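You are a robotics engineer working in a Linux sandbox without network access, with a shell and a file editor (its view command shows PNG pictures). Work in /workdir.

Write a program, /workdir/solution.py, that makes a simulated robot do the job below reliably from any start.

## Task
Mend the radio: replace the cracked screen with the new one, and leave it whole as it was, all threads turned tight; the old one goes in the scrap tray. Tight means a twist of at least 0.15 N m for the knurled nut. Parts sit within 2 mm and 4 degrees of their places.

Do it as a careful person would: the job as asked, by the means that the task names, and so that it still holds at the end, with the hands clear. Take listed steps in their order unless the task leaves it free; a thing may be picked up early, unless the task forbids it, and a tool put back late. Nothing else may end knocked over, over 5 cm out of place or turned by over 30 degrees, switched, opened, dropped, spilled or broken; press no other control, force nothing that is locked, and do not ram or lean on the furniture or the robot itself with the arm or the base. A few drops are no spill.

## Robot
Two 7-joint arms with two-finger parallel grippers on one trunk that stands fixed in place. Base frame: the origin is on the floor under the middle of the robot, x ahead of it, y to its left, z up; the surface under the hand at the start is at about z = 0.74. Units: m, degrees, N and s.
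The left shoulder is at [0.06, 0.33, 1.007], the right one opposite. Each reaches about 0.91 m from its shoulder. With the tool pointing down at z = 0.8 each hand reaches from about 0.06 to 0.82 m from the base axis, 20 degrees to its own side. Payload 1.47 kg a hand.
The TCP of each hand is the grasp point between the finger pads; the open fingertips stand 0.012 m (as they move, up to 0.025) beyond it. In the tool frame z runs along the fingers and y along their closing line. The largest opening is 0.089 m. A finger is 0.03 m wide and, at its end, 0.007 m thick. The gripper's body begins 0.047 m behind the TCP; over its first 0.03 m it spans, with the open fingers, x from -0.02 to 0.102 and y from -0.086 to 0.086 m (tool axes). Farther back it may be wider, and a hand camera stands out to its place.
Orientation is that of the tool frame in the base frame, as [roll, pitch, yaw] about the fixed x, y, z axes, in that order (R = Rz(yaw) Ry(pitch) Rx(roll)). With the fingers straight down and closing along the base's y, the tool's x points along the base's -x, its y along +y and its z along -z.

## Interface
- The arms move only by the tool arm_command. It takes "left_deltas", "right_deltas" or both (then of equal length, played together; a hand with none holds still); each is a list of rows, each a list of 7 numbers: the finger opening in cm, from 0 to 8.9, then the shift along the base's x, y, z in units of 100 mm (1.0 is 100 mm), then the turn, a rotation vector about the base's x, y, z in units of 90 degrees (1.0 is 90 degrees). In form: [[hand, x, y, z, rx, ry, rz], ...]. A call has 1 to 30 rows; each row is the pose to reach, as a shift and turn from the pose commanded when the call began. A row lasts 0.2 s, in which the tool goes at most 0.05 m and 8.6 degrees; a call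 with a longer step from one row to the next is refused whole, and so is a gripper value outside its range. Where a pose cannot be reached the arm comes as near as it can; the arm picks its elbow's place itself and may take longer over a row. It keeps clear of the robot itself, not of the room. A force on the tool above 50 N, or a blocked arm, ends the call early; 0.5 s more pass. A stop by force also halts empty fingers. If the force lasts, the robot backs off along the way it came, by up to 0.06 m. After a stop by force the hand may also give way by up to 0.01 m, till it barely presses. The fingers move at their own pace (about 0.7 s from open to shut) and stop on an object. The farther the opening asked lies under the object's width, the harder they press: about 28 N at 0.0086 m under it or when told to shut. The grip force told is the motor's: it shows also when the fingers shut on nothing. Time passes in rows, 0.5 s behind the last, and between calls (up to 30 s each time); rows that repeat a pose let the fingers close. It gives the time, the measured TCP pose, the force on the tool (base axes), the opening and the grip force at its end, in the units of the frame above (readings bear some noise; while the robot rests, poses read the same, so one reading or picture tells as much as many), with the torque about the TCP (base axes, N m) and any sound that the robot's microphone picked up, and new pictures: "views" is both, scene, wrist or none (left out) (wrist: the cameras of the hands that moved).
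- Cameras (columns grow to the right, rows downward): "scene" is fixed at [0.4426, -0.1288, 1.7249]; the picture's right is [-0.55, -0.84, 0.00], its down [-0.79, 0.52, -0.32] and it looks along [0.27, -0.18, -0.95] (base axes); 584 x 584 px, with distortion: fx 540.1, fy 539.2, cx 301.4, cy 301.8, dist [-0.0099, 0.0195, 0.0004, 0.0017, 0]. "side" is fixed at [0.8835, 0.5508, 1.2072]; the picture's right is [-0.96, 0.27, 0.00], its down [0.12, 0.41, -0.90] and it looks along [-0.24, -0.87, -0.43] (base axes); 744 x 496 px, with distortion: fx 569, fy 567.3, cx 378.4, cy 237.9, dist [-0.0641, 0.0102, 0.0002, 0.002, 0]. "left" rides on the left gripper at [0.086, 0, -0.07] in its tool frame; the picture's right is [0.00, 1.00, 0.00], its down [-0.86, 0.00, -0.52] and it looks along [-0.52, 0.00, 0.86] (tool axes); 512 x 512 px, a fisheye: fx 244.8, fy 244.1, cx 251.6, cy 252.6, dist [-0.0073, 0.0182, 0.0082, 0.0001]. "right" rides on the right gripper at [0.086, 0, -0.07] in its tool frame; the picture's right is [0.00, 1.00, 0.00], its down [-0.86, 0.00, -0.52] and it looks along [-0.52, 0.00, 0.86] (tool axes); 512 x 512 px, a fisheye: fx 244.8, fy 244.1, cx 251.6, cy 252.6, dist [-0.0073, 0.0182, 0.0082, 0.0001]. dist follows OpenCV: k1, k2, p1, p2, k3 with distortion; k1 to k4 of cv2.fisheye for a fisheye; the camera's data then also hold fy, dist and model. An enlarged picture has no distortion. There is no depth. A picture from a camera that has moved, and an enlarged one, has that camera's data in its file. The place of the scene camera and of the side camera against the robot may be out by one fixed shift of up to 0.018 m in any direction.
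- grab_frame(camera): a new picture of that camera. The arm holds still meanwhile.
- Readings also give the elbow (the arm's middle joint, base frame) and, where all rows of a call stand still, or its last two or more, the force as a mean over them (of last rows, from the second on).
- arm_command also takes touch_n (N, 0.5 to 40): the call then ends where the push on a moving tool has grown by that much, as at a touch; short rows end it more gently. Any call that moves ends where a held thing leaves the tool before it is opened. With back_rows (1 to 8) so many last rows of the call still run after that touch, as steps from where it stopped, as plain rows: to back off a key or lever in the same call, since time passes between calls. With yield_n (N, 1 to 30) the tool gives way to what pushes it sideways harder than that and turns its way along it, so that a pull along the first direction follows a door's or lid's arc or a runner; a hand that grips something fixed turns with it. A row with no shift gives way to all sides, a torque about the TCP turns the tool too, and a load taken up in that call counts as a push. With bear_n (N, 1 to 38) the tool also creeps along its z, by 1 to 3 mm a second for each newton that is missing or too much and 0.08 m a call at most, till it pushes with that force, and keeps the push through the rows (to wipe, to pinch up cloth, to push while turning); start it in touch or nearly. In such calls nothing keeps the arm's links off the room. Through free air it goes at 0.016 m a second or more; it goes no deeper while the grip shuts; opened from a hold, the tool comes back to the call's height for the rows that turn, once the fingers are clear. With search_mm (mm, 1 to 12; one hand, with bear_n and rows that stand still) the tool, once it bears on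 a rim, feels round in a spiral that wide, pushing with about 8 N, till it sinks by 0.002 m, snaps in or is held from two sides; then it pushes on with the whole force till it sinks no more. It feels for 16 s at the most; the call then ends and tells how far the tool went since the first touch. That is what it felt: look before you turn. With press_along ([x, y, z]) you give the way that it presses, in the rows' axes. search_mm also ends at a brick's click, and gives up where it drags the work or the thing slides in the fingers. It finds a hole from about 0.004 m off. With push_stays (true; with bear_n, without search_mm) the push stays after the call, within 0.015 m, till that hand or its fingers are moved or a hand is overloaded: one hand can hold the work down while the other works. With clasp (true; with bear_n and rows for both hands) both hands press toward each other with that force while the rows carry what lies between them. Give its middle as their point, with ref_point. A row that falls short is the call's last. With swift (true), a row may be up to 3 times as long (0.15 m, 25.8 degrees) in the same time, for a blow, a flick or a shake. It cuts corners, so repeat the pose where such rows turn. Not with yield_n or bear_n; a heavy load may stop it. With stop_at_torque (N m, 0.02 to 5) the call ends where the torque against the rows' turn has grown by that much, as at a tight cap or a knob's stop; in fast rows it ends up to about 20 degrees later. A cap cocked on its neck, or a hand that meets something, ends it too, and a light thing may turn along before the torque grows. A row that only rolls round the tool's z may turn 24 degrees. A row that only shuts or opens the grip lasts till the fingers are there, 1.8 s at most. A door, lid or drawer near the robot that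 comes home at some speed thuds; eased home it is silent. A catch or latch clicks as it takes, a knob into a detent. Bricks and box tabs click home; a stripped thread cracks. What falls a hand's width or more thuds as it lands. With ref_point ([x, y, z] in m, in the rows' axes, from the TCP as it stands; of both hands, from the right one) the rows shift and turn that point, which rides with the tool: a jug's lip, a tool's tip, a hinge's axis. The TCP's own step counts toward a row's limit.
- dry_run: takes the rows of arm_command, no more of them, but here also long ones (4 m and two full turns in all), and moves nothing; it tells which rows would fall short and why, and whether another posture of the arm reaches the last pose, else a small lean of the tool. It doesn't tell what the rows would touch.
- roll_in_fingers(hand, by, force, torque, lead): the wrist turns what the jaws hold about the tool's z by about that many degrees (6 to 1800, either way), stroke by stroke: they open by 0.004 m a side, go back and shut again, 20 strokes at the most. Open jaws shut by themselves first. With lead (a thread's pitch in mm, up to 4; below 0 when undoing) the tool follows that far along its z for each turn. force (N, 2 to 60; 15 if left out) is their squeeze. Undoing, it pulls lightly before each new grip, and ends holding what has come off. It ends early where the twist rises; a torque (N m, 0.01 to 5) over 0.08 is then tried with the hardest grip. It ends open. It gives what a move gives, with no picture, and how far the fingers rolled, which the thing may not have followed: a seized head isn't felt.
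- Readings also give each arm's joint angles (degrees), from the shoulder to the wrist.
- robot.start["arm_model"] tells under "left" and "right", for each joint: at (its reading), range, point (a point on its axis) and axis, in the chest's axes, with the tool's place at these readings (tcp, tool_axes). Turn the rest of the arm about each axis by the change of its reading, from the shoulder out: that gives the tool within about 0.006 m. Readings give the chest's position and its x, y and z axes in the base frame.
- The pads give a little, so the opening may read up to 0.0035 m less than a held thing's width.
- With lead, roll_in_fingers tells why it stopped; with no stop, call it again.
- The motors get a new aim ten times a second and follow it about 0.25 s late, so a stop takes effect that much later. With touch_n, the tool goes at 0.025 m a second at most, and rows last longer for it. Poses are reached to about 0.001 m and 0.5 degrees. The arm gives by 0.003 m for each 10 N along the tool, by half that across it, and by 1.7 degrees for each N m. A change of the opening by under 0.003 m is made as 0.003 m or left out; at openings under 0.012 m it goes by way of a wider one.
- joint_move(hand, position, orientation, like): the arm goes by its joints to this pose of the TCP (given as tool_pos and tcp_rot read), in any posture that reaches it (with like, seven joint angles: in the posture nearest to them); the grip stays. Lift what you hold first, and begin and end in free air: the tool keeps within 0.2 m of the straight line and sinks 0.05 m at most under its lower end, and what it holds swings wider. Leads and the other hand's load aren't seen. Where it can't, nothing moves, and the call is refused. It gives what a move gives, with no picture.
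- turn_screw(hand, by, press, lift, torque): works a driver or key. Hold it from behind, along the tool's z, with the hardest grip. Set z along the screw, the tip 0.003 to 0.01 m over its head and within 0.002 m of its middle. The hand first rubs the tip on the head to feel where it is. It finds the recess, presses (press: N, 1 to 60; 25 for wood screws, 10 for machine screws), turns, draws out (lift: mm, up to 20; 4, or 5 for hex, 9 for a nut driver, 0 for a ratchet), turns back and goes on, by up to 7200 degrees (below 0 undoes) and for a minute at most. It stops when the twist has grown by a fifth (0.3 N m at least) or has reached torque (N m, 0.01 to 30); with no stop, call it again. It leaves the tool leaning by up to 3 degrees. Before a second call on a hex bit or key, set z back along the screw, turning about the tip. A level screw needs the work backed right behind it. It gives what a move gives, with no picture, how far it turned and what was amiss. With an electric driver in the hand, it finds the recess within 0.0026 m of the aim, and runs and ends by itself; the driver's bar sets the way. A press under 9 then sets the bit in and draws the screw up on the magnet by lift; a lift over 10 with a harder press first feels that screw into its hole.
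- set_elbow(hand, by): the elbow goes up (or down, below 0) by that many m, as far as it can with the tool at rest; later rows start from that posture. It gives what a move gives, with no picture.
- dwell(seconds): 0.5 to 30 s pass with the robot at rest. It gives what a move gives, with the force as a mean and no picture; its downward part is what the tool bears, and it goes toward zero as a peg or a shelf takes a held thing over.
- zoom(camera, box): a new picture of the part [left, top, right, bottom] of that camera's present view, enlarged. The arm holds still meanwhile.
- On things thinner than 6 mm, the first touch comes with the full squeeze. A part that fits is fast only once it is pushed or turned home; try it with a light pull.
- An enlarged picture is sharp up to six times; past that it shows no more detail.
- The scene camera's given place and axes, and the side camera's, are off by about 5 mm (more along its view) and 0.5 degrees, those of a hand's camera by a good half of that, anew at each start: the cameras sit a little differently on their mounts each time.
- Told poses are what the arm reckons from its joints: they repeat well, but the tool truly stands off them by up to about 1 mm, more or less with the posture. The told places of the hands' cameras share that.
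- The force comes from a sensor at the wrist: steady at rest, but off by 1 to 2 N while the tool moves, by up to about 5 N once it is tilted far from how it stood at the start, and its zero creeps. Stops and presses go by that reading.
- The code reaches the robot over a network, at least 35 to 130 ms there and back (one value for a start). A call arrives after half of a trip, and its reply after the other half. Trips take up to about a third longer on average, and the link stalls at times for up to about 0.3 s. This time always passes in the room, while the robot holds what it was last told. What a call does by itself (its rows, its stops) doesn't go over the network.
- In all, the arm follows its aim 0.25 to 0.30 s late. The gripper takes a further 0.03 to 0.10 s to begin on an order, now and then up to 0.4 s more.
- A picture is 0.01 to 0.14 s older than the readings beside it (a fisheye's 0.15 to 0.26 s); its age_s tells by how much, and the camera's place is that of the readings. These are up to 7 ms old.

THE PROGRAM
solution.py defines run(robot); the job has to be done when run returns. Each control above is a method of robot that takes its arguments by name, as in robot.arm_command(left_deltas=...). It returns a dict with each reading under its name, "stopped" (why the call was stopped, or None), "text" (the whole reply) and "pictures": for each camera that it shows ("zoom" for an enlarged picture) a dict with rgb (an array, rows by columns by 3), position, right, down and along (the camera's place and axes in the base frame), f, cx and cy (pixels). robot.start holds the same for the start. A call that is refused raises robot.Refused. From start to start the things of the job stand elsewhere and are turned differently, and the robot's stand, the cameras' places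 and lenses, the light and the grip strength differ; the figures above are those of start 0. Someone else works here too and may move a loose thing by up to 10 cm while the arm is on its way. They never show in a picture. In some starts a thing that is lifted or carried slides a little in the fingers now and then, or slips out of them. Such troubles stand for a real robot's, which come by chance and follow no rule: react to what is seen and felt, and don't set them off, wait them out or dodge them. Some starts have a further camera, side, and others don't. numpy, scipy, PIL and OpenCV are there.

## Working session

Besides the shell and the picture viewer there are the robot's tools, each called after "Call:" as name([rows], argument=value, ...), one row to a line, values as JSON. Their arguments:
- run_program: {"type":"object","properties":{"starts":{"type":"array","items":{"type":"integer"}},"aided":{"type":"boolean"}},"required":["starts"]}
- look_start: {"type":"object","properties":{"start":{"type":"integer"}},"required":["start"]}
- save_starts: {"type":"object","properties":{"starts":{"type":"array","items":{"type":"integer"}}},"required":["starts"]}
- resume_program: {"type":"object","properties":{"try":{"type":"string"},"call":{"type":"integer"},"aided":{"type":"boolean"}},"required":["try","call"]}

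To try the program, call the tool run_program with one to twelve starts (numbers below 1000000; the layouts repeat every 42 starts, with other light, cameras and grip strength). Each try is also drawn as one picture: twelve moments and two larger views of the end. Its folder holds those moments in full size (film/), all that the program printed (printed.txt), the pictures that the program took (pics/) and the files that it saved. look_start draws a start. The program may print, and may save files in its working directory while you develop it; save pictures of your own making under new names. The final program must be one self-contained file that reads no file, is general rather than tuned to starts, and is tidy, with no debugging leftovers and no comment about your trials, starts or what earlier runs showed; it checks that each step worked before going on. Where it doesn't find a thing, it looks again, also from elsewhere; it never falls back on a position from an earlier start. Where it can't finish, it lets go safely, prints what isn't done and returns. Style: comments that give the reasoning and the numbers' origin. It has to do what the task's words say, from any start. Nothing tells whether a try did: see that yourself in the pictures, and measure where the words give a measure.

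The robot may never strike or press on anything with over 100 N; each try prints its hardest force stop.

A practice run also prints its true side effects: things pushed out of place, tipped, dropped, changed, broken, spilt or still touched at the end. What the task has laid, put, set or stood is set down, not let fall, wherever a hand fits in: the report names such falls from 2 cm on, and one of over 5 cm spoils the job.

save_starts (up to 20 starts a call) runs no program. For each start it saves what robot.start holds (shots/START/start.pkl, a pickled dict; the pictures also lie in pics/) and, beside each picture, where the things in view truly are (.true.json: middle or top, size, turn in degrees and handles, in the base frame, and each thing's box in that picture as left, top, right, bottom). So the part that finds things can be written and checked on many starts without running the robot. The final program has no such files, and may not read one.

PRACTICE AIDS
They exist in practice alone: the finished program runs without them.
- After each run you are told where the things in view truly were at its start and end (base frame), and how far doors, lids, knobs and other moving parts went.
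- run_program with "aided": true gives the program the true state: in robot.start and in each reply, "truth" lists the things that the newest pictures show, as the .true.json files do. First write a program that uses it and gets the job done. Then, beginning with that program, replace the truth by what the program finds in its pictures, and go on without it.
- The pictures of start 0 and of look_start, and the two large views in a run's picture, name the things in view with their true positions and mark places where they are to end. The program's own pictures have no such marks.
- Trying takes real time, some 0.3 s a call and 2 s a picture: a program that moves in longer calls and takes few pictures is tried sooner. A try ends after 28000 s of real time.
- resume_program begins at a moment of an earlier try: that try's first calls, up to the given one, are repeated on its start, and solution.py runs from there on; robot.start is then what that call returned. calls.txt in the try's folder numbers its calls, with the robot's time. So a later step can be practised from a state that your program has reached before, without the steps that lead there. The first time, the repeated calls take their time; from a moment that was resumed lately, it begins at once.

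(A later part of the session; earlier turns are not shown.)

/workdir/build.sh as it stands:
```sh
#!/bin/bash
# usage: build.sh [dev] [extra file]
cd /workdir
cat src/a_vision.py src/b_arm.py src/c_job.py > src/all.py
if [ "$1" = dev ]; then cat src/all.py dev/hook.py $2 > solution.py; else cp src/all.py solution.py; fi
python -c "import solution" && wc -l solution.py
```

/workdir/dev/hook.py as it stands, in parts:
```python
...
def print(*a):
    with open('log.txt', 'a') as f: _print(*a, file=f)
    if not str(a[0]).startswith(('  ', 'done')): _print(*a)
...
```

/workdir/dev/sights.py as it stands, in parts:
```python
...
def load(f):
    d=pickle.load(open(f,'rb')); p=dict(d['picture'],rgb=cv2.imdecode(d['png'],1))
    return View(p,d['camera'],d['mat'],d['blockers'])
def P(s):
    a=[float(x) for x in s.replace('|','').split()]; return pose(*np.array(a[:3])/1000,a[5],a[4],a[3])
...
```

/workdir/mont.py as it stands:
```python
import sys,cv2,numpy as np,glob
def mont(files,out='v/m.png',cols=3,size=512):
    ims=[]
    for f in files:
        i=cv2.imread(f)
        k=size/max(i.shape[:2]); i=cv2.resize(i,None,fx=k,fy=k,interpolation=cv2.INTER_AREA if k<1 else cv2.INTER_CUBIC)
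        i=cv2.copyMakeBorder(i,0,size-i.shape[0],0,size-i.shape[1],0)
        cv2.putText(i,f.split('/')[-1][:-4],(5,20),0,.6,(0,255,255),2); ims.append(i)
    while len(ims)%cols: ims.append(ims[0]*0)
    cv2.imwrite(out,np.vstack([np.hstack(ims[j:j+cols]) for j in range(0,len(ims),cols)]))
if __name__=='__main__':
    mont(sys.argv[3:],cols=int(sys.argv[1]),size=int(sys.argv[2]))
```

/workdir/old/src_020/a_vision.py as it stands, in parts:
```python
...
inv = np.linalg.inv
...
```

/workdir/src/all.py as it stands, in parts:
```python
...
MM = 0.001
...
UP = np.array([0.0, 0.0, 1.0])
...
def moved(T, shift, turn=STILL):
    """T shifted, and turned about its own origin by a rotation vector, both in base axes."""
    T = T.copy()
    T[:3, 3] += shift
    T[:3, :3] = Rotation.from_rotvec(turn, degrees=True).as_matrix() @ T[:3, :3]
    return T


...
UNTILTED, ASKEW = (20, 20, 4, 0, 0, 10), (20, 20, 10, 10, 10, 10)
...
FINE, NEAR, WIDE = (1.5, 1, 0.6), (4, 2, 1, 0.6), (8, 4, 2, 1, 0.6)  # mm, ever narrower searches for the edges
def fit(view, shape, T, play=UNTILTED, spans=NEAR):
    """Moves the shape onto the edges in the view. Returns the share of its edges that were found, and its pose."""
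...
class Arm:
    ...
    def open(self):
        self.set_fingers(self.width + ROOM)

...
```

```bash
cd /workdir && grep -n "step fit the new screen\|does not go into\|did not shut\|step screw" runs/045_start161/log.txt | cut -c1-120; awk '/step fit the new screen/{f=1} f{print} /does not go into its seat/{exit}' runs/045_start161/log.txt | cut -c1-210 | head -70
```

```text
561:  [ 520.6 #303] step fit the new screen
643:fit the new screen: the new screen does not go into its seat
727:  [ 740.1 #461] step screw the left nut on tight
803:  [ 870.4 #535] step screw the right nut on tight
815:screw the right nut on tight: the fingers did not shut on the right nut
  [ 520.6 #303] step fit the new screen
    [ 523.7 #304] r move 12 [   4.9    52.19 -323.28   57.18   -0.04    0.02  -35.24]  -> [ 536.9 -279.   906.3] [180.0, -0.1, 6.2] F [0.3, 0.4, 0.3] Mz 0.01 w 0.049 g 0.1 j -32 7 39 4 | 
  [ 523.7 #305] recog BODY try_level<sight (552.0 -277.8 739.4 | 0.0 0.0 -56.8) d (0.3 -0.4 -0.6 | 0.0 0.0 -0.0) q 0.87 pic 305
    [ 526.4 #306] r move 9 [  4.9  117.91 178.46 -57.09  -0.01   0.03  14.96]  -> [ 655.4 -100.   849.4] [179.9, -0.1, 21.1] F [0.1, 0.3, 0.3] Mz 0.0 w 0.049 g 0.0 j -4 45 36 15 | 
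  [ 526.4 #307] recog SCREEN try_level<sight (692.3 -86.1 738.1 | 0.0 0.0 7.1) d (-0.0 0.0 -1.9 | 0.0 0.0 -0.1) q 0.91 pic 307
    [ 528.2 #308] r move 5 [  4.9   37.17  14.26  -5.12   0.02   0.04 -13.97]  -> [691.9 -85.9 843.6] [180.0, 0.0, 7.2] F [0.2, 0.0, 0.2] Mz 0.01 w 0.049 g 0.1 j 3 53 31 26 | 
  [ 528.2 #309] fit SCREEN confirm<pick (692.0 -86.0 738.1 | 0.0 0.0 7.2) d (-0.3 0.1 -0.0 | 0.0 0.0 0.1) q 0.91 pic 309
    [ 529.8 #310] r move 4 [4.9  0.74 0.14 0.12 0.   0.   0.07]  -> [693.1 -85.5 844. ] [180.0, 0.0, 7.2] F [0.2, 0.2, 0.2] Mz 0.0 w 0.049 g 0.1 j 3 54 31 25 | 
    [ 533.4 #311] r move 15 [  4.9   -0.05  -0.11 -72.    -0.     0.     0.  ] {'touch_n': 5} -> [692.4 -85.8 772.2] [180.0, 0.0, 7.2] F [0.3, 0.1, 0.6] Mz 0.01 w 0.049 g 0.1 j 3 58 29 26 | 
    [ 534.6 #312] r set_fingers 1 [0. 0. 0. 0. 0. 0. 0.]  -> [692.4 -85.9 772.4] [180.0, 0.0, 7.2] F [0.4, 0.0, 0.5] Mz 0.01 w 0.032 g 28.1 j 3 58 29 26 | 
    [ 537.2 #313] r move 10 [ 0.   0.   0.  76.4  0.   0.   0. ]  -> [692.5 -85.7 848. ] [180.0, 0.0, 7.3] F [0.3, 0.2, -0.1] Mz 0.0 w 0.032 g 27.9 j 3 53 32 26 | 
  [ 537.2 #314] askew SCREEN measure_hold<pick (692.8 -85.7 815.4 | 0.0 0.0 7.3) d (-0.3 0.0 -0.2 | 0.0 0.0 -0.1) q 0.97 pic 314
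    [ 541.0 #315] r move 15 [   0.   -179.53 -216.86    0.21   -0.      0.    -63.97]  -> [ 513.2 -302.9  848.7] [179.8, 0.0, -56.6] F [0.4, 0.2, -0.2] Mz 0.01 w 0.032 g 28.2 j -24 7 27 64 | 
  [ 541.0 #316] fit BODY confirm<confirm_radio (552.4 -277.5 739.7 | 0.0 0.0 -56.8) d (-0.1 0.5 0.3 | 0.0 0.0 -0.0) q 0.90 pic 316
    [ 542.7 #317] r move 4 [ 0.    0.42  0.4  -0.03  0.03 -0.05 -0.09]  -> [ 513.7 -302.2  848.4] [-179.8, 0.1, -56.6] F [0.2, 0.2, -0.2] Mz 0.0 w 0.032 g 27.9 j -24 7 28 63 | 
  [ 542.7 #318] askew SCREEN measure_hold<insert (517.2 -305.0 821.3 | 0.2 0.1 -56.8) d (4.0 1.3 5.5 | 0.0 0.0 -0.1) q 0.81 pic 318
    [ 544.3 #319] r move 4 [ 0.   -3.29  2.6  -4.55 -0.06  0.03  0.06]  -> [ 510.3 -299.7  844.1] [-179.8, 0.1, -56.6] F [0.3, 0.1, 0.0] Mz 0.01 w 0.032 g 27.7 j -24 7 28 64 | 
    [ 547.2 #320] r move 10 [  0.     0.04  -0.01 -47.26  -0.06   0.03  -0.02] {'touch_n': 4} -> [ 510.5 -300.5  798.3] [-179.8, 0.1, -56.6] F [0.4, 0.0, 0.7] Mz 0.0 w 0.032 g 28.2 j -22 14 25 67 | stopped in r
    [ 548.1 #321] r move 1 [ 0.    0.   -0.   -1.53 -0.06  0.03 -0.02] {'touch_n': 4} -> [ 510.6 -300.5  798.2] [-179.8, 0.2, -56.6] F [-0.2, 0.0, 2.9] Mz 0.01 w 0.032 g 28.1 j -22 14 25 67 | 
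    [ 549.1 #322] r move 9 [  0.   0.   0. -17.   0.   0.   0.] {'touch_n': 3} -> [ 510.6 -300.4  798.3] [-179.8, 0.2, -56.6] F [0.1, 0.2, 1.0] Mz 0.01 w 0.032 g 28.4 j -22 14 25 67 | stopped in row 2 (right ha
    [ 550.3 #323] r move 10 [  0.     0.     0.   -18.53   0.     0.     0.  ] {'touch_n': 3} -> [ 510.6 -300.4  798.3] [-179.8, 0.1, -56.6] F [0.3, 0.1, 1.1] Mz 0.01 w 0.032 g 27.7 j -22 14 25 67 | stopped in 
    [ 551.1 #324] r move 1 [0. 0. 0. 0. 0. 0. 0.]  -> [ 510.6 -300.4  798.3] [-179.8, 0.2, -56.6] F [0.3, 0.1, 0.8] Mz 0.01 w 0.032 g 28.5 j -22 14 25 67 | 
    [ 552.5 #325] r move 4 [ 0.   0.   0.  45.7  0.   0.   0. ]  -> [ 510.  -299.4  843.6] [179.8, -0.1, -56.6] F [0.1, 0.2, -0.2] Mz 0.0 w 0.032 g 28.2 j -22 7 27 64 | 
    [ 553.9 #326] r move 4 [0. 0. 0. 0. 0. 0. 0.]  -> [ 510.  -299.4  844.2] [179.8, -0.1, -56.6] F [0.3, 0.3, -0.1] Mz 0.01 w 0.032 g 28.0 j -22 7 27 64 | 
  [ 553.9 #327] fit BODY confirm<confirm_radio (552.3 -277.4 739.5 | 0.0 0.0 -56.8) d (-0.1 0.0 -0.2 | 0.0 0.0 0.0) q 0.90 pic 327
    [ 555.5 #328] r move 4 [ 0.   -0.9  -0.16 -0.06  0.06 -0.03 -0.  ]  -> [ 509.2 -300.1  843.8] [179.8, -0.1, -56.6] F [0.2, 0.4, -0.2] Mz 0.0 w 0.032 g 27.5 j -22 7 27 64 | 
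  [ 555.5 #329] askew SCREEN measure_hold<insert (512.6 -303.0 816.6 | -0.2 -0.1 -56.8) d (-0.0 0.0 -0.1 | -0.0 0.0 -0.0) q 0.81 pic 329
    [ 557.1 #330] r move 4 [ 0.    0.07  0.05  0.06  0.06 -0.03  0.03]  -> [ 509.3 -300.1  843.9] [179.8, -0.1, -56.6] F [0.2, 0.3, -0.2] Mz 0.01 w 0.032 g 27.9 j -22 7 27 64 | 
    [ 560.0 #331] r move 10 [  0.     0.03   0.08 -47.22   0.06  -0.03  -0.  ] {'touch_n': 4} -> [ 509.8 -300.   798.4] [-179.7, 0.1, -56.6] F [0.4, 0.6, 1.0] Mz 0.01 w 0.032 g 27.9 j -21 13 24 67 | stopped in 
    [ 560.9 #332] r move 1 [ 0.    0.    0.   -1.65  0.06 -0.03 -0.  ] {'touch_n': 4} -> [ 509.8 -300.1  798.4] [-179.8, 0.0, -56.6] F [-0.2, 0.4, 2.8] Mz 0.0 w 0.032 g 27.7 j -21 13 24 67 | 
    [ 561.8 #333] r move 9 [  0.   0.   0. -17.  -0.  -0.  -0.] {'touch_n': 3} -> [ 509.7 -300.1  798.4] [-179.8, 0.0, -56.6] F [0.2, 0.4, 0.6] Mz 0.0 w 0.032 g 28.2 j -21 13 24 67 | stopped in row 2 (right han
    [ 563.0 #334] r move 10 [  0.     0.     0.   -18.65  -0.    -0.    -0.  ] {'touch_n': 3} -> [ 509.7 -300.   798.4] [-179.8, 0.0, -56.6] F [0.4, 0.4, 0.7] Mz 0.01 w 0.032 g 27.3 j -21 13 24 67 | stopped in 
    [ 563.8 #335] r move 1 [0. 0. 0. 0. 0. 0. 0.]  -> [ 509.7 -300.   798.4] [-179.8, 0.1, -56.6] F [0.2, 0.5, 0.5] Mz -0.01 w 0.032 g 27.4 j -21 13 24 67 | 
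    [ 565.2 #336] r move 4 [ 0.   0.   0.  45.6  0.   0.   0. ]  -> [ 509.3 -300.1  844.2] [-179.8, 0.1, -56.6] F [0.1, 0.0, -0.1] Mz 0.01 w 0.032 g 27.7 j -22 7 26 63 | 
    [ 566.6 #337] r move 4 [ 0.    0.99  0.13  0.   -0.   -0.   -0.  ]  -> [ 510.9 -299.7  843.8] [-179.7, 0.1, -56.6] F [0.0, 0.3, -0.3] Mz 0.0 w 0.032 g 27.4 j -22 7 26 63 | 
  [ 566.6 #338] fit BODY confirm<confirm_radio (552.3 -277.4 739.4 | 0.0 0.0 -56.8) d (0.0 -0.0 -0.2 | 0.0 0.0 -0.0) q 0.90 pic 338
    [ 568.2 #339] r move 4 [ 0.    0.84  0.11  0.06 -0.07  0.06 -0.01]  -> [ 510.9 -299.8  843.8] [-179.7, 0.1, -56.6] F [0.0, 0.2, -0.3] Mz 0.0 w 0.032 g 28.0 j -22 7 26 63 | 
  [ 568.2 #340] askew SCREEN measure_hold<insert (514.4 -302.5 816.5 | 0.3 0.1 -56.7) d (-0.1 -0.0 -0.1 | -0.0 0.0 0.1) q 0.80 pic 340
    [ 569.8 #341] r move 4 [ 0.    0.21  0.03  0.06 -0.07  0.06 -0.08]  -> [ 510.9 -299.8  843.8] [-179.7, 0.1, -56.6] F [0.0, 0.3, -0.3] Mz 0.0 w 0.032 g 27.6 j -22 7 26 63 | 
    [ 572.7 #342] r move 10 [  0.     0.17   0.05 -47.29  -0.07   0.06  -0.03] {'touch_n': 4} -> [ 511.8 -298.9  798.1] [179.8, -0.1, -56.6] F [0.3, 0.1, 0.7] Mz 0.0 w 0.032 g 27.9 j -20 14 23 68 | stopped in r
    [ 573.5 #343] r move 1 [ 0.    0.01  0.   -1.45 -0.07  0.06 -0.03] {'touch_n': 4} -> [ 511.8 -298.9  798. ] [179.8, 0.0, -56.6] F [-0.5, -0.1, 2.9] Mz 0.03 w 0.032 g 28.5 j -20 14 23 67 | 
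    [ 574.7 #344] r move 9 [  0.   0.   0. -17.  -0.   0.   0.] {'touch_n': 3} -> [ 511.7 -298.9  798.1] [179.8, -0.1, -56.6] F [-0.1, 0.0, 1.1] Mz 0.01 w 0.032 g 28.0 j -20 14 23 68 | stopped in row 2 (right h
    [ 575.8 #345] r move 10 [  0.     0.     0.   -18.45  -0.     0.     0.  ] {'touch_n': 3} -> [ 511.9 -298.8  798.1] [179.8, -0.1, -56.6] F [-0.1, 0.1, 0.9] Mz 0.01 w 0.032 g 27.7 j -20 14 23 68 | stopped in
    [ 576.6 #346] r move 1 [0. 0. 0. 0. 0. 0. 0.]  -> [ 511.9 -298.8  798.1] [179.8, 0.0, -56.6] F [-0.1, 0.2, 0.7] Mz 0.01 w 0.032 g 28.1 j -20 14 23 67 | 
    [ 578.0 #347] r move 4 [ 0.   0.   0.  45.9  0.   0.   0. ]  -> [ 512.2 -299.4  844. ] [179.8, -0.1, -56.6] F [0.0, 0.3, -0.2] Mz 0.0 w 0.032 g 27.6 j -20 8 25 64 | 
    [ 579.4 #348] r move 4 [ 0.   -0.99 -0.13  0.   -0.    0.    0.  ]  -> [ 511.3 -300.   843.9] [179.8, -0.1, -56.6] F [0.3, 0.3, 0.0] Mz 0.0 w 0.032 g 28.2 j -20 7 25 64 | 
  [ 579.4 #349] fit BODY confirm<confirm_radio (552.4 -277.5 739.4 | 0.0 0.0 -56.8) d (0.1 -0.1 0.0 | 0.0 0.0 0.0) q 0.90 pic 349
    [ 581.0 #350] r move 4 [ 0.   -0.62 -0.98  0.03  0.06 -0.03 -0.02]  -> [ 510.7 -300.8  844. ] [179.8, -0.1, -56.6] F [0.3, 0.3, -0.2] Mz 0.01 w 0.032 g 28.1 j -20 7 25 64 | 
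  [ 581.0 #351] askew SCREEN measure_hold<insert (514.1 -303.8 816.8 | -0.2 -0.1 -56.8) d (0.1 0.0 0.1 | 0.0 0.0 -0.1) q 0.80 pic 351
    [ 582.9 #352] r move 4 [ 0.   -0.3   0.09  0.    0.06 -0.03  0.05]  -> [ 510.2 -300.1  843.5] [179.8, -0.1, -56.6] F [0.3, 0.4, -0.1] Mz 0.01 w 0.032 g 27.7 j -20 7 25 64 | 
    [ 585.8 #353] r move 10 [  0.    -0.07  -0.18 -47.29   0.06  -0.03  -0.  ] {'touch_n': 4} -> [ 510.1 -300.6  798.3] [179.8, -0.1, -56.6] F [0.3, 0.2, 0.7] Mz 0.01 w 0.032 g 27.9 j -19 13 23 67 | stopped in 
    [ 587.0 #354] r move 1 [ 0.   -0.   -0.01 -1.74  0.06 -0.03 -0.  ] {'touch_n': 4} -> [ 510.1 -300.6  798.3] [179.8, -0.1, -56.6] F [0.1, 0.2, 0.6] Mz 0.01 w 0.032 g 27.5 j -19 13 23 67 | stopped in row 1 (r
    [ 587.8 #355] r move 1 [ 0.  0.  0. -0.  0.  0.  0.]  -> [ 510.1 -300.6  798.3] [179.8, -0.1, -56.6] F [0.0, 0.1, 0.5] Mz 0.02 w 0.032 g 28.0 j -19 13 23 67 | 
    [ 589.2 #356] r move 4 [ 0.   0.   0.  45.7  0.   0.   0. ]  -> [ 509.5 -300.4  843.8] [179.8, -0.1, -56.6] F [0.1, 0.1, 0.0] Mz 0.0 w 0.032 g 27.2 j -20 7 24 64 | 
    [ 590.6 #357] r move 4 [ 0.    0.38  0.92  0.    0.06 -0.03 -0.  ]  -> [ 509.7 -300.1  843.7] [-179.8, 0.1, -56.7] F [0.1, 0.5, -0.1] Mz 0.01 w 0.032 g 27.7 j -20 7 24 63 | 
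  [ 590.6 #358] fit BODY confirm<confirm_radio (552.4 -277.7 739.4 | 0.0 0.0 -56.9) d (0.2 0.0 0.0 | 0.0 0.0 -0.1) q 0.90 pic 358
    [ 592.2 #359] r move 4 [ 0.   -0.34  0.8   0.09 -0.06  0.03 -0.03]  -> [ 510.3 -299.3  843.7] [-179.8, 0.1, -56.7] F [0.2, 0.3, 0.0] Mz 0.01 w 0.032 g 27.8 j -20 7 24 63 | 
  [ 592.2 #360] askew SCREEN measure_hold<insert (513.8 -302.1 816.4 | 0.2 0.1 -56.9) d (-0.1 -0.0 -0.1 | 0.0 0.0 0.0) q 0.80 pic 360
    [ 593.8 #361] r move 4 [ 0.   -0.08  0.03  0.09 -0.06  0.03 -0.02]  -> [ 510.3 -299.3  843.7] [-179.8, 0.1, -56.7] F [0.2, 0.4, 0.0] Mz 0.01 w 0.032 g 27.7 j -20 7 24 63 | 
    [ 596.7 #362] r move 10 [  0.    -0.12   0.05 -47.26  -0.06   0.03   0.  ] {'touch_n': 4} -> [ 509.2 -299.4  798.2] [179.9, -0.1, -56.7] F [0.2, 0.1, 0.8] Mz 0.0 w 0.032 g 27.4 j -18 13 22 67 | stopped in r
    [ 597.5 #363] r move 1 [ 0.   -0.    0.   -1.55 -0.06  0.03  0.  ] {'touch_n': 4} -> [ 510.2 -298.8  798.1] [179.9, 0.0, -56.7] F [0.0, -0.3, 2.3] Mz 0.01 w 0.032 g 27.9 j -18 13 22 67 | 
    [ 598.5 #364] r move 9 [  0.   0.   0. -17.   0.   0.   0.] {'touch_n': 3} -> [ 510.  -298.5  798.2] [179.9, 0.0, -56.7] F [0.0, 0.5, 1.1] Mz 0.02 w 0.032 g 27.7 j -18 13 22 67 | stopped in row 2 (right han
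    [ 599.6 #365] r move 10 [  0.     0.     0.   -18.55   0.     0.     0.  ] {'touch_n': 3} -> [ 510.2 -298.7  798.2] [179.9, -0.1, -56.7] F [0.2, 0.1, 0.5] Mz 0.01 w 0.032 g 28.8 j -18 13 22 67 | stopped in 
    [ 600.4 #366] r move 1 [0. 0. 0. 0. 0. 0. 0.]  -> [ 510.2 -298.6  798.2] [179.9, -0.1, -56.7] F [0.2, 0.1, 0.4] Mz 0.01 w 0.032 g 27.9 j -18 13 22 67 | 
    [ 601.8 #367] r move 4 [ 0.   0.   0.  45.8  0.   0.   0. ]  -> [ 509.9 -298.8  844.2] [179.9, -0.1, -56.7] F [0.3, 0.3, -0.1] Mz 0.02 w 0.032 g 28.1 j -19 7 23 64 | 
    [ 603.2 #368] r move 4 [ 0.    0.61 -0.8   0.    0.    0.    0.  ]  -> [ 510.7 -299.5  844. ] [179.9, -0.1, -56.7] F [0.2, 0.4, -0.1] Mz 0.01 w 0.032 g 27.7 j -19 7 23 64 | 
  [ 603.2 #369] fit BODY confirm<confirm_radio (552.5 -277.4 739.2 | 0.0 0.0 -56.8) d (-0.2 0.2 -0.1 | 0.0 0.0 0.1) q 0.90 pic 369
    [ 604.8 #370] r move 4 [ 0.    0.61 -0.75  0.    0.04 -0.01  0.07]  -> [ 510.8 -300.9  844.1] [179.9, -0.1, -56.7] F [0.2, 0.5, 0.0] Mz 0.0 w 0.032 g 27.8 j -19 7 23 63 | 
  [ 604.8 #371] askew SCREEN measure_hold<insert (514.3 -303.9 817.0 | -0.1 -0.1 -56.8) d (0.1 0.0 0.1 | 0.0 0.0 0.1) q 0.80 pic 371
    [ 606.4 #372] r move 4 [ 0.    0.04  0.18 -0.03  0.04 -0.01 -0.06]  -> [ 510.8 -300.9  844.2] [179.9, -0.1, -56.7] F [0.1, 0.5, 0.0] Mz 0.01 w 0.032 g 28.1 j -19 7 23 63 | 
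```

```bash
cd /workdir && python mont.py 3 500 runs/045_start161/f0314.jpg runs/045_start161/f0318.jpg runs/045_start161/f0329.jpg; sed -n 640,665p runs/045_start161/log.txt | cut -c1-200; sed -n 803,825p runs/045_start161/log.txt | cut -c1-200
```

```text
    [ 620.4 #382] r move 10 [  0.     0.     0.04 -47.51   0.04  -0.01  -0.02] {'touch_n': 4} -> [ 511.  -298.5  798.1] [179.9, -0.1, -56.7] F [0.2, 0.3, 0.6] Mz 0.0 w 0.032 g 28.3 j -17 13 20 67 | st
    [ 621.6 #383] r move 1 [ 0.    0.    0.   -1.67  0.04 -0.01 -0.02] {'touch_n': 4} -> [ 511.  -298.4  798.1] [179.9, -0.1, -56.7] F [0.1, 0.5, 0.5] Mz 0.0 w 0.032 g 27.9 j -16 13 20 67 | stopped in
    [ 622.4 #384] r move 1 [0. 0. 0. 0. 0. 0. 0.]  -> [ 511.1 -298.4  798.1] [179.9, 0.0, -56.7] F [0.0, 0.7, 0.5] Mz 0.02 w 0.032 g 28.0 j -16 13 20 67 | 
fit the new screen: the new screen does not go into its seat
  [ 622.4 #384] spot new screen (640.0 -455.0 740.0 | 0.0 0.0 0.0)
    [ 623.8 #385] r move 4 [ 0.   0.   0.  45.9  0.   0.   0. ]  -> [ 510.6 -298.7  843.8] [179.9, -0.1, -56.7] F [0.2, 0.4, -0.4] Mz 0.02 w 0.032 g 27.8 j -17 7 21 63 | 
    [ 626.6 #386] r move 11 [   0.    125.72 -153.48    0.      0.04   -0.01    0.05]  -> [ 636.2 -451.6  843.8] [179.9, -0.1, -56.7] F [0.2, 0.2, -0.1] Mz 0.0 w 0.032 g 27.9 j -23 30 13 50 | 
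  [ 626.6 #387] askew SCREEN measure_hold<set_down (639.6 -454.6 816.7 | -0.1 -0.1 -56.7) d (0.0 -0.0 0.0 | -0.0 0.0 0.0) q 0.85 pic 387
    [ 628.2 #388] r move 4 [ 0.    0.11 -0.11  0.06  0.04 -0.01 -0.01]  -> [ 636.3 -451.6  843.9] [179.9, -0.1, -56.7] F [0.1, 0.5, -0.2] Mz 0.0 w 0.032 g 27.6 j -23 30 13 50 | 
    [ 631.5 #389] r move 13 [  0.     0.07  -0.13 -64.83   0.04  -0.01  -0.  ] {'touch_n': 4} -> [ 636.6 -452.8  779.3] [-179.7, 0.1, -56.7] F [0.2, 0.4, 0.1] Mz 0.01 w 0.032 g 27.5 j -23 37 13 51 | 
    [ 633.2 #390] r move 11 [  0.   0.   0. -20.  -0.  -0.   0.] {'touch_n': 2.5} -> [ 637.2 -452.1  772.5] [-179.7, 0.1, -56.7] F [0.3, 0.3, 0.7] Mz 0.02 w 0.032 g 28.1 j -23 37 13 51 | stopped in ro
    [ 634.4 #391] r move 7 [  0.     0.     0.   -13.36  -0.    -0.     0.  ] {'touch_n': 2.5} -> [ 637.2 -452.   772.5] [-179.7, 0.1, -56.7] F [0.2, 0.3, 0.9] Mz 0.0 w 0.032 g 28.0 j -23 37 13 51 | s
    [ 635.4 #392] r set_fingers 1 [4.9 0.  0.  0.  0.  0.  0. ]  -> [ 637.2 -452.   772.4] [-179.7, 0.1, -56.7] F [0.1, 0.3, 0.4] Mz 0.01 w 0.049 g 0.0 j -23 37 13 51 | 
    [ 637.0 #393] r move 4 [ 4.9  0.   0.  71.5  0.   0.   0. ]  -> [ 636.6 -452.4  844. ] [-179.7, 0.1, -56.7] F [0.0, 0.4, 0.1] Mz 0.0 w 0.049 g 0.0 j -23 30 14 50 | 
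    [ 639.8 #394] r move 11 [  4.9  -99.06 173.16  62.    -0.     0.    62.82]  -> [ 537.1 -279.1  906. ] [-179.8, 0.2, 6.0] F [0.2, 0.4, 0.1] Mz 0.01 w 0.049 g 0.1 j -23 6 29 3 | 
  [ 639.8 #395] recog BODY try_level<sight (552.2 -277.3 739.4 | 0.0 0.0 -56.7) d (-0.1 -0.2 -0.6 | 0.0 0.0 0.1) q 0.86 pic 395
    [ 642.3 #396] r move 8 [   4.9    63.54 -167.63  -57.     -0.06   -0.06  -18.24]  -> [ 601.2 -446.9  848.7] [-180.0, 0.4, -12.2] F [0.1, 0.5, 0.3] Mz -0.01 w 0.049 g 0.1 j -30 25 20 7 | 
  [ 642.3 #397] recog SCREEN try_level<sight (636.8 -452.0 737.3 | 0.0 0.0 -56.6) d (-4.3 -1.0 -2.7 | 0.0 0.0 0.2) q 0.92 pic 397
    [ 644.9 #398] r move 9 [  4.9   35.83  -5.29  -4.91  -0.07  -0.1  -44.43]  -> [ 637.1 -451.9  844.3] [-179.9, 0.1, -56.7] F [0.1, 0.3, 0.3] Mz 0.0 w 0.049 g 0.0 j -21 30 11 49 | 
  [ 644.9 #399] fit SCREEN confirm<pick (636.7 -451.0 737.5 | 0.0 0.0 -56.8) d (-0.8 0.4 0.2 | 0.0 0.0 -0.2) q 0.92 pic 399
    [ 646.5 #400] r move 4 [ 4.9   0.52 -0.14 -0.09 -0.04  0.01 -0.13]  -> [ 637.  -451.9  844.3] [-179.9, 0.1, -56.7] F [0.1, 0.4, 0.3] Mz 0.0 w 0.049 g 0.1 j -21 30 11 49 | 
    [ 650.1 #401] r move 15 [  4.9    0.13  -0.06 -72.09  -0.04   0.01  -0.02] {'touch_n': 5} -> [ 637.9 -451.8  771.1] [-179.9, 0.1, -56.6] F [0.3, 0.3, 0.4] Mz 0.02 w 0.049 g 0.1 j -21 37 11 50 | 
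    [ 651.1 #402] r set_fingers 1 [0. 0. 0. 0. 0. 0. 0.]  -> [ 638.  -451.9  771.4] [-179.9, 0.1, -56.7] F [0.5, 0.3, 0.4] Mz 0.01 w 0.032 g 27.9 j -21 37 11 50 | 
    [ 653.7 #403] r move 10 [ 0.   0.   0.  75.4  0.   0.   0. ]  -> [ 637.2 -452.   847. ] [-179.9, 0.1, -56.6] F [0.1, 0.5, -0.2] Mz -0.01 w 0.032 g 27.6 j -21 30 11 49 | 
  [ 653.7 #404] askew SCREEN measure_hold<pick (637.1 -451.9 815.0 | 0.0 0.0 -56.6) d (-0.0 0.6 -0.6 | 0.0 0.0 0.1) q 0.87 pic 404
    [ 656.7 #405] r move 11 [   0.   -123.65  149.46    0.59    0.14   -0.03    0.02]  -> [ 514.  -302.3  847.3] [-179.9, 0.1, -56.6] F [0.1, 0.2, -0.2] Mz 0.01 w 0.032 g 28.4 j -13 7 17 62 | 
  [ 870.4 #535] step screw the right nut on tight
    [ 871.6 #536] r move 3 [ 4.15  0.    0.   34.5   0.    0.    0.  ]  -> [ 475.  -252.5  844.2] [179.7, 0.2, 71.2] F [0.1, 0.5, 0.1] Mz -0.01 w 0.0411 g 0.0 j -14 2 25 -59 | 
    [ 874.6 #537] r move 12 [  4.15  62.72 -26.83  78.     0.3    0.03 -65.09]  -> [ 536.9 -279.8  921.6] [179.9, 0.0, 6.4] F [0.2, 0.7, -0.4] Mz 0.0 w 0.0411 g 0.1 j -13 4 20 1 | 
  [ 874.6 #538] recog PLATE try_level<sight (552.2 -278.2 765.9 | 0.0 0.0 -56.3) d (0.0 -0.1 -0.1 | 0.0 0.0 0.4) q 0.99 pic 538
    [ 877.2 #539] r move 9 [   4.15  -40.45 -183.57  -77.88    0.03   -0.    -23.1 ]  -> [ 496.6 -463.6  843.8] [-179.8, -0.3, -17.0] F [0.3, 0.8, 0.2] Mz 0.0 w 0.0411 g 0.1 j -24 7 7 0 | 
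  [ 877.2 #540] recog NUT try_level<sight (534.8 -475.0 739.3 | 0.0 0.0 -1.1) d (-0.2 0.0 -0.7 | 0.0 0.0 -0.0) q 1.00 pic 540
    [ 879.0 #541] r move 5 [  4.15  38.07 -11.56   0.06  -0.02   0.11 -14.12]  -> [ 534.4 -474.5  844. ] [179.9, 0.1, -31.2] F [0.2, 0.5, 0.1] Mz 0.0 w 0.0411 g 0.1 j -22 14 6 15 | 
  [ 879.0 #542] fit NUT confirm<pick (534.5 -474.7 739.4 | 0.0 0.0 -1.1) d (-0.2 0.2 0.1 | 0.0 0.0 -0.0) q 1.00 pic 542
    [ 880.5 #543] r move 4 [ 4.15  0.12 -0.06  0.    0.01 -0.04  0.03]  -> [ 535.2 -475.2  844.2] [179.9, 0.1, -31.2] F [0.3, 0.7, 0.1] Mz 0.01 w 0.0411 g 0.0 j -22 14 6 15 | 
    [ 884.4 #544] r move 16 [  4.15  -0.13   0.09 -76.06   0.01  -0.04   0.03] {'touch_n': 5} -> [ 534.9 -474.7  767.8] [179.9, 0.1, -31.1] F [0.2, 0.8, 0.2] Mz 0.0 w 0.0411 g 0.0 j -24 23 7 17 | 
    [ 885.5 #545] r set_fingers 1 [0. 0. 0. 0. 0. 0. 0.]  -> [ 535.1 -474.8  767.8] [179.9, 0.1, -31.2] F [0.1, 0.7, -0.1] Mz 0.0 w 0.0 g 16.1 j -24 23 7 17 | 
    [ 886.8 #546] r set_fingers 1 [4.15 0.   0.   0.   0.   0.   0.  ]  -> [ 535.1 -474.8  767.8] [179.9, 0.1, -31.2] F [0.2, 0.7, 0.0] Mz 0.0 w 0.0411 g 0.1 j -24 23 7 17 | 
screw the right nut on tight: the fingers did not shut on the right nut
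    [ 888.6 #547] r move 6 [ 4.15  0.    0.   76.    0.    0.    0.  ]  -> [ 535.1 -475.   843.5] [179.9, 0.2, -31.2] F [0.2, 0.7, -0.2] Mz -0.01 w 0.0411 g 0.1 j -24 14 7 16 | 
    [ 891.0 #548] r move 9 [  4.15   2.52 195.1   78.    -0.    -0.    37.11]  -> [ 537.3 -279.7  921.4] [180.0, -0.1, 6.3] F [0.2, 0.9, 0.2] Mz 0.0 w 0.0411 g 0.0 j -13 4 19 1 | 
  [ 891.0 #549] recog PLATE try_level<sight (552.3 -278.4 765.9 | 0.0 0.0 -56.3) d (0.2 -0.0 -0.1 | 0.0 0.0 -0.1) q 0.99 pic 549
    [ 893.6 #550] r move 9 [   4.15  -40.78 -183.45  -77.82    0.      0.03  -23.06]  -> [ 496.6 -463.5  844.3] [-179.8, 0.2, -17.0] F [0.3, 0.9, 0.0] Mz 0.0 w 0.0411 g 0.0 j -24 7 7 0 | 
  [ 893.6 #551] recog NUT try_level<sight (534.8 -474.9 740.0 | 0.0 0.0 -1.1) d (0.0 0.0 0.0 | 0.0 0.0 -0.0) q 0.00 pic 551
    [ 895.7 #552] r move 7 [  4.15  38.23 -11.59 125.91  -0.07  -0.04   0.01]  -> [ 535.  -474.9  970.2] [-179.8, 0.2, -17.0] F [0.4, 0.8, 0.0] Mz 0.0 w 0.0411 g 0.2 j -23 5 6 0 | 
  [ 895.7 #553] cand NUT 0.91(501 -435 740) 0.26(386 -500 740) 0.18(382 -523 740) 0.17(387 -327 740)
    [ 897.6 #554] r move 5 [  4.15 -33.07  39.    -0.06  -0.07  -0.04   3.5 ]  -> [ 501.5 -436.   969.4] [180.0, -0.2, -13.4] F [0.4, 0.8, 0.0] Mz 0.01 w 0.0411 g 0.0 j -21 -3 8 0 | 
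  [ 897.6 #555] recog NUT try_level<sight (498.4 -435.7 739.4 | 0.0 0.0 0.0) d (-3.4 0.2 -0.6 | 0.0 0.0 0.0) q 1.00 pic 555
    [ 899.9 #556] r move 7 [   4.15  -42.18    9.63 -125.82    0.01    0.06   -0.1 ]  -> [ 459.1 -426.4  844.1] [180.0, -0.2, -13.4] F [0.4, 0.8, 0.1] Mz 0.01 w 0.0411 g 0.0 j -21 0 7 0 | 
```

View /workdir/v/m.png

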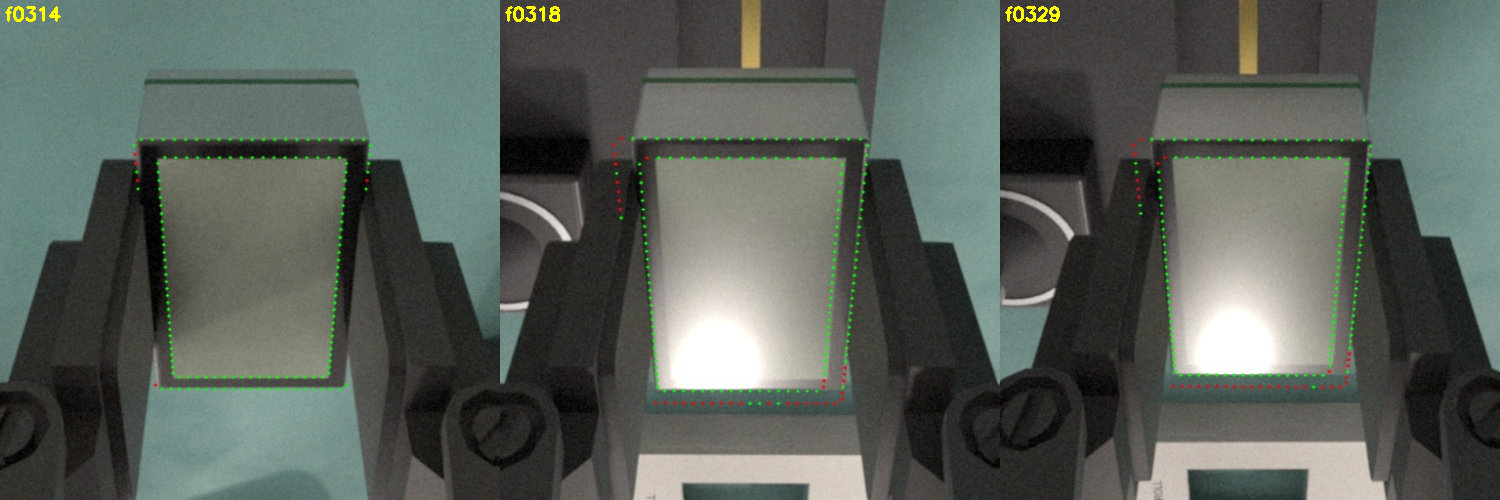

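```bash
cd /workdir && cat > dev/holds.py <<'EOF'
import re,glob,sys
import numpy as np
rows=[]
for f in sorted(glob.glob('runs/0[2-9]*/log.txt')):
    for l in open(f):
        m=re.search(r'askew (\w+) measure_hold<(\w+) \(([^)]*)\) d \(([^)]*)\) q (\S+) pic (\d+)',l)
        if m:
            d=np.array([float(x) for x in m[4].replace('|','').split()])
            rows.append((f.split('/')[1],m[1],m[2],d,float(m[5]),int(m[6])))
print(len(rows))
for shape in ('SCREEN','FRAME','PLATE','NUT'):
    rs=[r for r in rows if r[1]==shape and r[2]!='pick']
    print(shape,len(rs),'q pct',np.percentile([r[4] for r in rs],[1,5,25,50]))
    for r in rs:
        if r[3][2]>1.2 or abs(r[3][:2]).max()>1.5: print('  ',r[0],r[2],r[3],r[4],r[5])
print('after pick, risen:')
for r in rows:
    if r[2]=='pick' and r[3][2]>2 and r[4]>.6: print('  ',r[0],r[1],r[3],r[4],r[5])
EOF
python dev/holds.py | cut -c1-130 | head -150
```

```text
1993
SCREEN 296 q pct [0.7995 0.83   0.92   0.97  ]
   022_start0 install [ 5.9 -1.1  3.  -0.1 -0.9 -0.5] 0.94 283
   022_start0 install [ 6.  -1.   2.8  0.1 -1.  -0. ] 0.93 310
   022_start0 install [ 5.7 -1.   6.2  0.1 -1.6 -0.2] 0.89 337
   022_start0 set_down [ 2.5 -0.2  1.9  0.3 -1.8 -0.2] 0.79 371
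   022_start0 install [ 5.9 -1.   6.3 -0.1 -1.5 -0.1] 0.9 392
   022_start0 install [ 5.8 -0.9  6.3 -0.  -1.5 -0.2] 0.89 419
   045_start161 insert [ 4.   1.3  5.5  0.   0.  -0.1] 0.81 318
FRAME 185 q pct [0.8084 0.84   0.87   0.89  ]
PLATE 228 q pct [0.6927 0.7335 0.94   0.965 ]
NUT 376 q pct [0.97 1.   1.   1.  ]
   022_start10 set_down [ 0.3 -0.2  1.5  0.   0.   0. ] 1.0 145
   022_start11 set_down [-2.7 -3.3 -4.5 -8.1  3.5 -0.2] 0.71 390
   026_start100 insert [ 1.7 -0.1  1.7  0.   0.   0. ] 1.0 312
   026_start91 set_down [ 1.6  0.  -0.4 -0.   0.  -0. ] 1.0 141
   031_start0 set_down [-0.4 -0.1  3.  -0.   0.  -0. ] 1.0 145
   031_start0 insert [-0.2 -0.1  1.3  0.   0.  -0. ] 1.0 321
   031_start119 insert [ 1.5 -0.   1.9 -0.   0.   0. ] 1.0 394
   031_start124 set_down [ 0.2 -0.   3.2 -0.   0.  -0. ] 1.0 87
   031_start124 insert [ 1.1  0.8  1.3 -0.   0.  -0. ] 1.0 303
   033_start148 set_down [-1.6 -0.2 -0.5 -0.   0.   0. ] 1.0 88
   035_start152 set_down [ 0.8 -0.1  4.   0.   0.  -0. ] 1.0 141
   035_start154 set_down [-0.7 -0.2  2.3 -0.   0.  -0. ] 1.0 147
   035_start156 set_down [ 0.4 -0.1  1.4  0.   0.  -0. ] 1.0 211
   035_start157 set_down [-0.6 -0.2  2.3  0.   0.  -0. ] 1.0 105
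   035_start159 set_down [-0.5 -0.1  3.  -0.   0.   0. ] 1.0 145
   041_start208 set_down [ 0.9 -0.2  2.4  0.   0.  -0. ] 1.0 145
   041_start219 set_down [ 0.5 -0.1  1.6 -0.   0.   0. ] 1.0 89
   045_start160 insert [ 1.5 -0.   1.6  0.   0.  -0. ] 1.0 453
   045_start162 set_down [-3.1  0.   1.5 -0.   0.  -0. ] 1.0 163
   045_start168 set_down [ 0.6 -0.1  1.3  0.   0.   0. ] 1.0 147
after pick, risen:
   022_start0 SCREEN [ 3.1 -0.3  4.3  0.   0.  -0. ] 0.82 360
   026_start90 SCREEN [-0.9 -0.2  2.1  0.   0.  -0.3] 0.96 238
   026_start99 NUT [ 0.4 -0.6  2.2  0.   0.   0. ] 1.0 385
   030_start101 SCREEN [-0.4  0.4  2.1  0.   0.  -0.2] 0.87 234
   031_start0 SCREEN [0.4 0.2 2.8 0.  0.  0.1] 0.85 214
   031_start114 SCREEN [ 0.6 -0.1  2.1  0.   0.  -0.8] 0.78 219
   031_start116 NUT [ 0.2 -0.3  2.3  2.6  1.5  0. ] 1.0 406
   031_start124 SCREEN [ 0.6 -0.2  2.1  0.   0.  -0.1] 0.97 219
   032_start138 SCREEN [-1.5  0.4  2.2  0.   0.  -0.1] 0.97 227
   033_start145 NUT [0.8 0.5 2.1 0.  0.  0. ] 1.0 322
   033_start146 SCREEN [-2.  -3.4  4.   0.   0.  -0.1] 0.81 249
   041_start219 SCREEN [2.2 0.8 3.5 0.  0.  0.2] 0.99 216
   045_start160 SCREEN [ 5.1 -0.2  3.1  0.2 -4.2  0.6] 0.71 224
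   045_start162 SCREEN [-0.3 -0.1  2.6  0.   0.  -0. ] 0.89 249
   045_start162 SCREEN [-0.8  0.   2.6  0.   0.   0. ] 0.81 270
   045_start169 NUT [ 1.5 -0.4  2.2 -0.   0.   0. ] 1.0 413
```

```bash
cd /workdir && ./build.sh >/dev/null; cat > dev/q161.py <<'EOF'
import sys; sys.path[:0]=['/workdir/src','/workdir/dev']
from sights import *
def entry(run,n):
    for l in open(f'runs/{run}/log.txt'):
        m=re.search(r'askew (\w+) measure_hold<(\w+) \(([^)]*)\) d \(([^)]*)\) q (\S+) pic (\d+)',l)
        if m and int(m[6])==n: return m[1],P(m[3])@inv(P(m[4]))
def sh(T): return '(%.1f %.1f %.1f | %.1f %.1f %.1f)' % (*(T[:3, 3] * 1000), *Rotation.from_matrix(T[:3, :3]).as_euler('xyz', degrees=True))
for run,n in [('045_start161',318),('045_start160',224),('033_start146',249),('041_start219',216),('031_start0',214),('045_start162',270)]:
    name,E=entry(run,n); v=load(f'runs/{run}/v{n:04d}.pkl'); shape=getattr(S,name)
    print(run,n)
    for nm,sp in (('fine',FINE),('near',NEAR),('wide',WIDE)):
        q,T=fit(v,shape,E,UNTILTED,sp); print('  ',nm,'%.2f'%q,sh(inv(E)@T))
    for s in (2,4,6,8):
        q,T=fit(v,shape,moved(E,-s*MM*UP),UNTILTED,FINE); print('  ',s,'%.2f'%q,sh(inv(E)@T))
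EOF
python dev/q161.py; python mont.py 4 400 runs/045_start160/f0224.jpg runs/033_start146/f0249.jpg runs/041_start219/f0216.jpg runs/031_start0/f0214.jpg
```

```text
045_start161 318
   fine 0.77 (-0.4 -0.1 -0.4 | 0.0 0.0 0.1)
   near 0.81 (4.0 1.3 5.5 | 0.0 0.0 -0.1)
   wide 0.81 (4.0 1.3 5.5 | 0.0 0.0 -0.1)
   2 0.77 (-0.4 -0.1 -0.4 | 0.0 0.0 0.1)
   4 0.47 (1.9 -0.1 -0.1 | 0.0 0.0 0.1)
   6 0.77 (-0.4 -0.1 -0.4 | 0.0 0.0 0.1)
   8 0.78 (-0.4 -0.1 -0.4 | 0.0 0.0 0.2)
045_start160 224
   fine 0.59 (1.9 -0.2 2.4 | 0.0 0.0 0.8)
   near 0.60 (2.0 -0.2 2.4 | 0.0 0.0 0.8)
   wide 0.59 (2.0 -0.2 2.5 | 0.0 0.0 0.8)
   2 0.55 (4.5 -0.3 2.5 | 0.0 0.0 0.3)
   4 0.53 (7.6 -0.3 2.5 | 0.0 0.0 -0.3)
   6 0.50 (6.8 -0.4 1.8 | 0.0 0.0 -0.6)
   8 0.58 (12.5 -0.5 1.8 | 0.0 0.0 -0.6)
033_start146 249
   fine 0.48 (-1.4 -0.6 2.7 | 0.0 0.0 -0.2)
   near 0.81 (-2.1 -3.4 4.0 | 0.0 0.0 -0.2)
   wide 0.81 (-2.1 -3.4 4.0 | 0.0 0.0 -0.1)
   2 0.46 (0.9 -0.4 -1.3 | 0.0 0.0 -0.6)
   4 0.24 (-1.7 -0.3 -3.0 | 0.0 0.0 -0.4)
   6 0.26 (0.3 0.0 -6.4 | 0.0 0.0 -0.3)
   8 0.27 (1.9 -0.1 -9.4 | 0.0 0.0 0.4)
041_start219 216
   fine 0.99 (2.2 0.8 3.5 | 0.0 0.0 0.2)
   near 0.89 (2.2 0.8 3.6 | 0.0 0.0 0.2)
   wide 0.89 (2.2 0.8 3.6 | 0.0 0.0 0.2)
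   2 0.40 (2.0 0.5 1.4 | 0.0 0.0 0.2)
   4 0.36 (0.5 -0.3 -3.6 | 0.0 0.0 0.1)
   6 0.34 (-3.1 -1.0 -8.5 | 0.0 0.0 0.1)
   8 0.29 (3.6 -0.6 -5.8 | 0.0 0.0 0.2)
031_start0 214
   fine 0.85 (0.4 0.1 2.7 | 0.0 0.0 0.1)
   near 0.85 (0.4 0.1 2.8 | 0.0 0.0 0.1)
   wide 0.85 (0.4 0.1 2.8 | 0.0 0.0 0.1)
   2 0.61 (-1.1 -0.7 -4.2 | 0.0 0.0 0.1)
   4 0.61 (-1.1 -0.7 -4.2 | 0.0 0.0 0.1)
   6 0.61 (-1.1 -0.7 -4.2 | 0.0 0.0 0.1)
   8 0.40 (3.0 -0.2 -0.6 | 0.0 0.0 0.2)
045_start162 270
   fine 0.81 (-0.8 -0.0 2.6 | 0.0 0.0 0.0)
   near 0.81 (-0.8 -0.0 2.6 | 0.0 0.0 0.0)
   wide 0.81 (-0.8 -0.0 2.6 | 0.0 0.0 0.0)
   2 0.66 (-4.5 -0.0 2.8 | 0.0 0.0 0.1)
   4 0.40 (-2.8 0.3 0.5 | 0.0 0.0 0.0)
   6 0.30 (-6.0 -0.2 -0.6 | 0.0 0.0 -1.2)
   8 0.36 (-7.2 0.6 -1.4 | 0.0 0.0 0.0)
```

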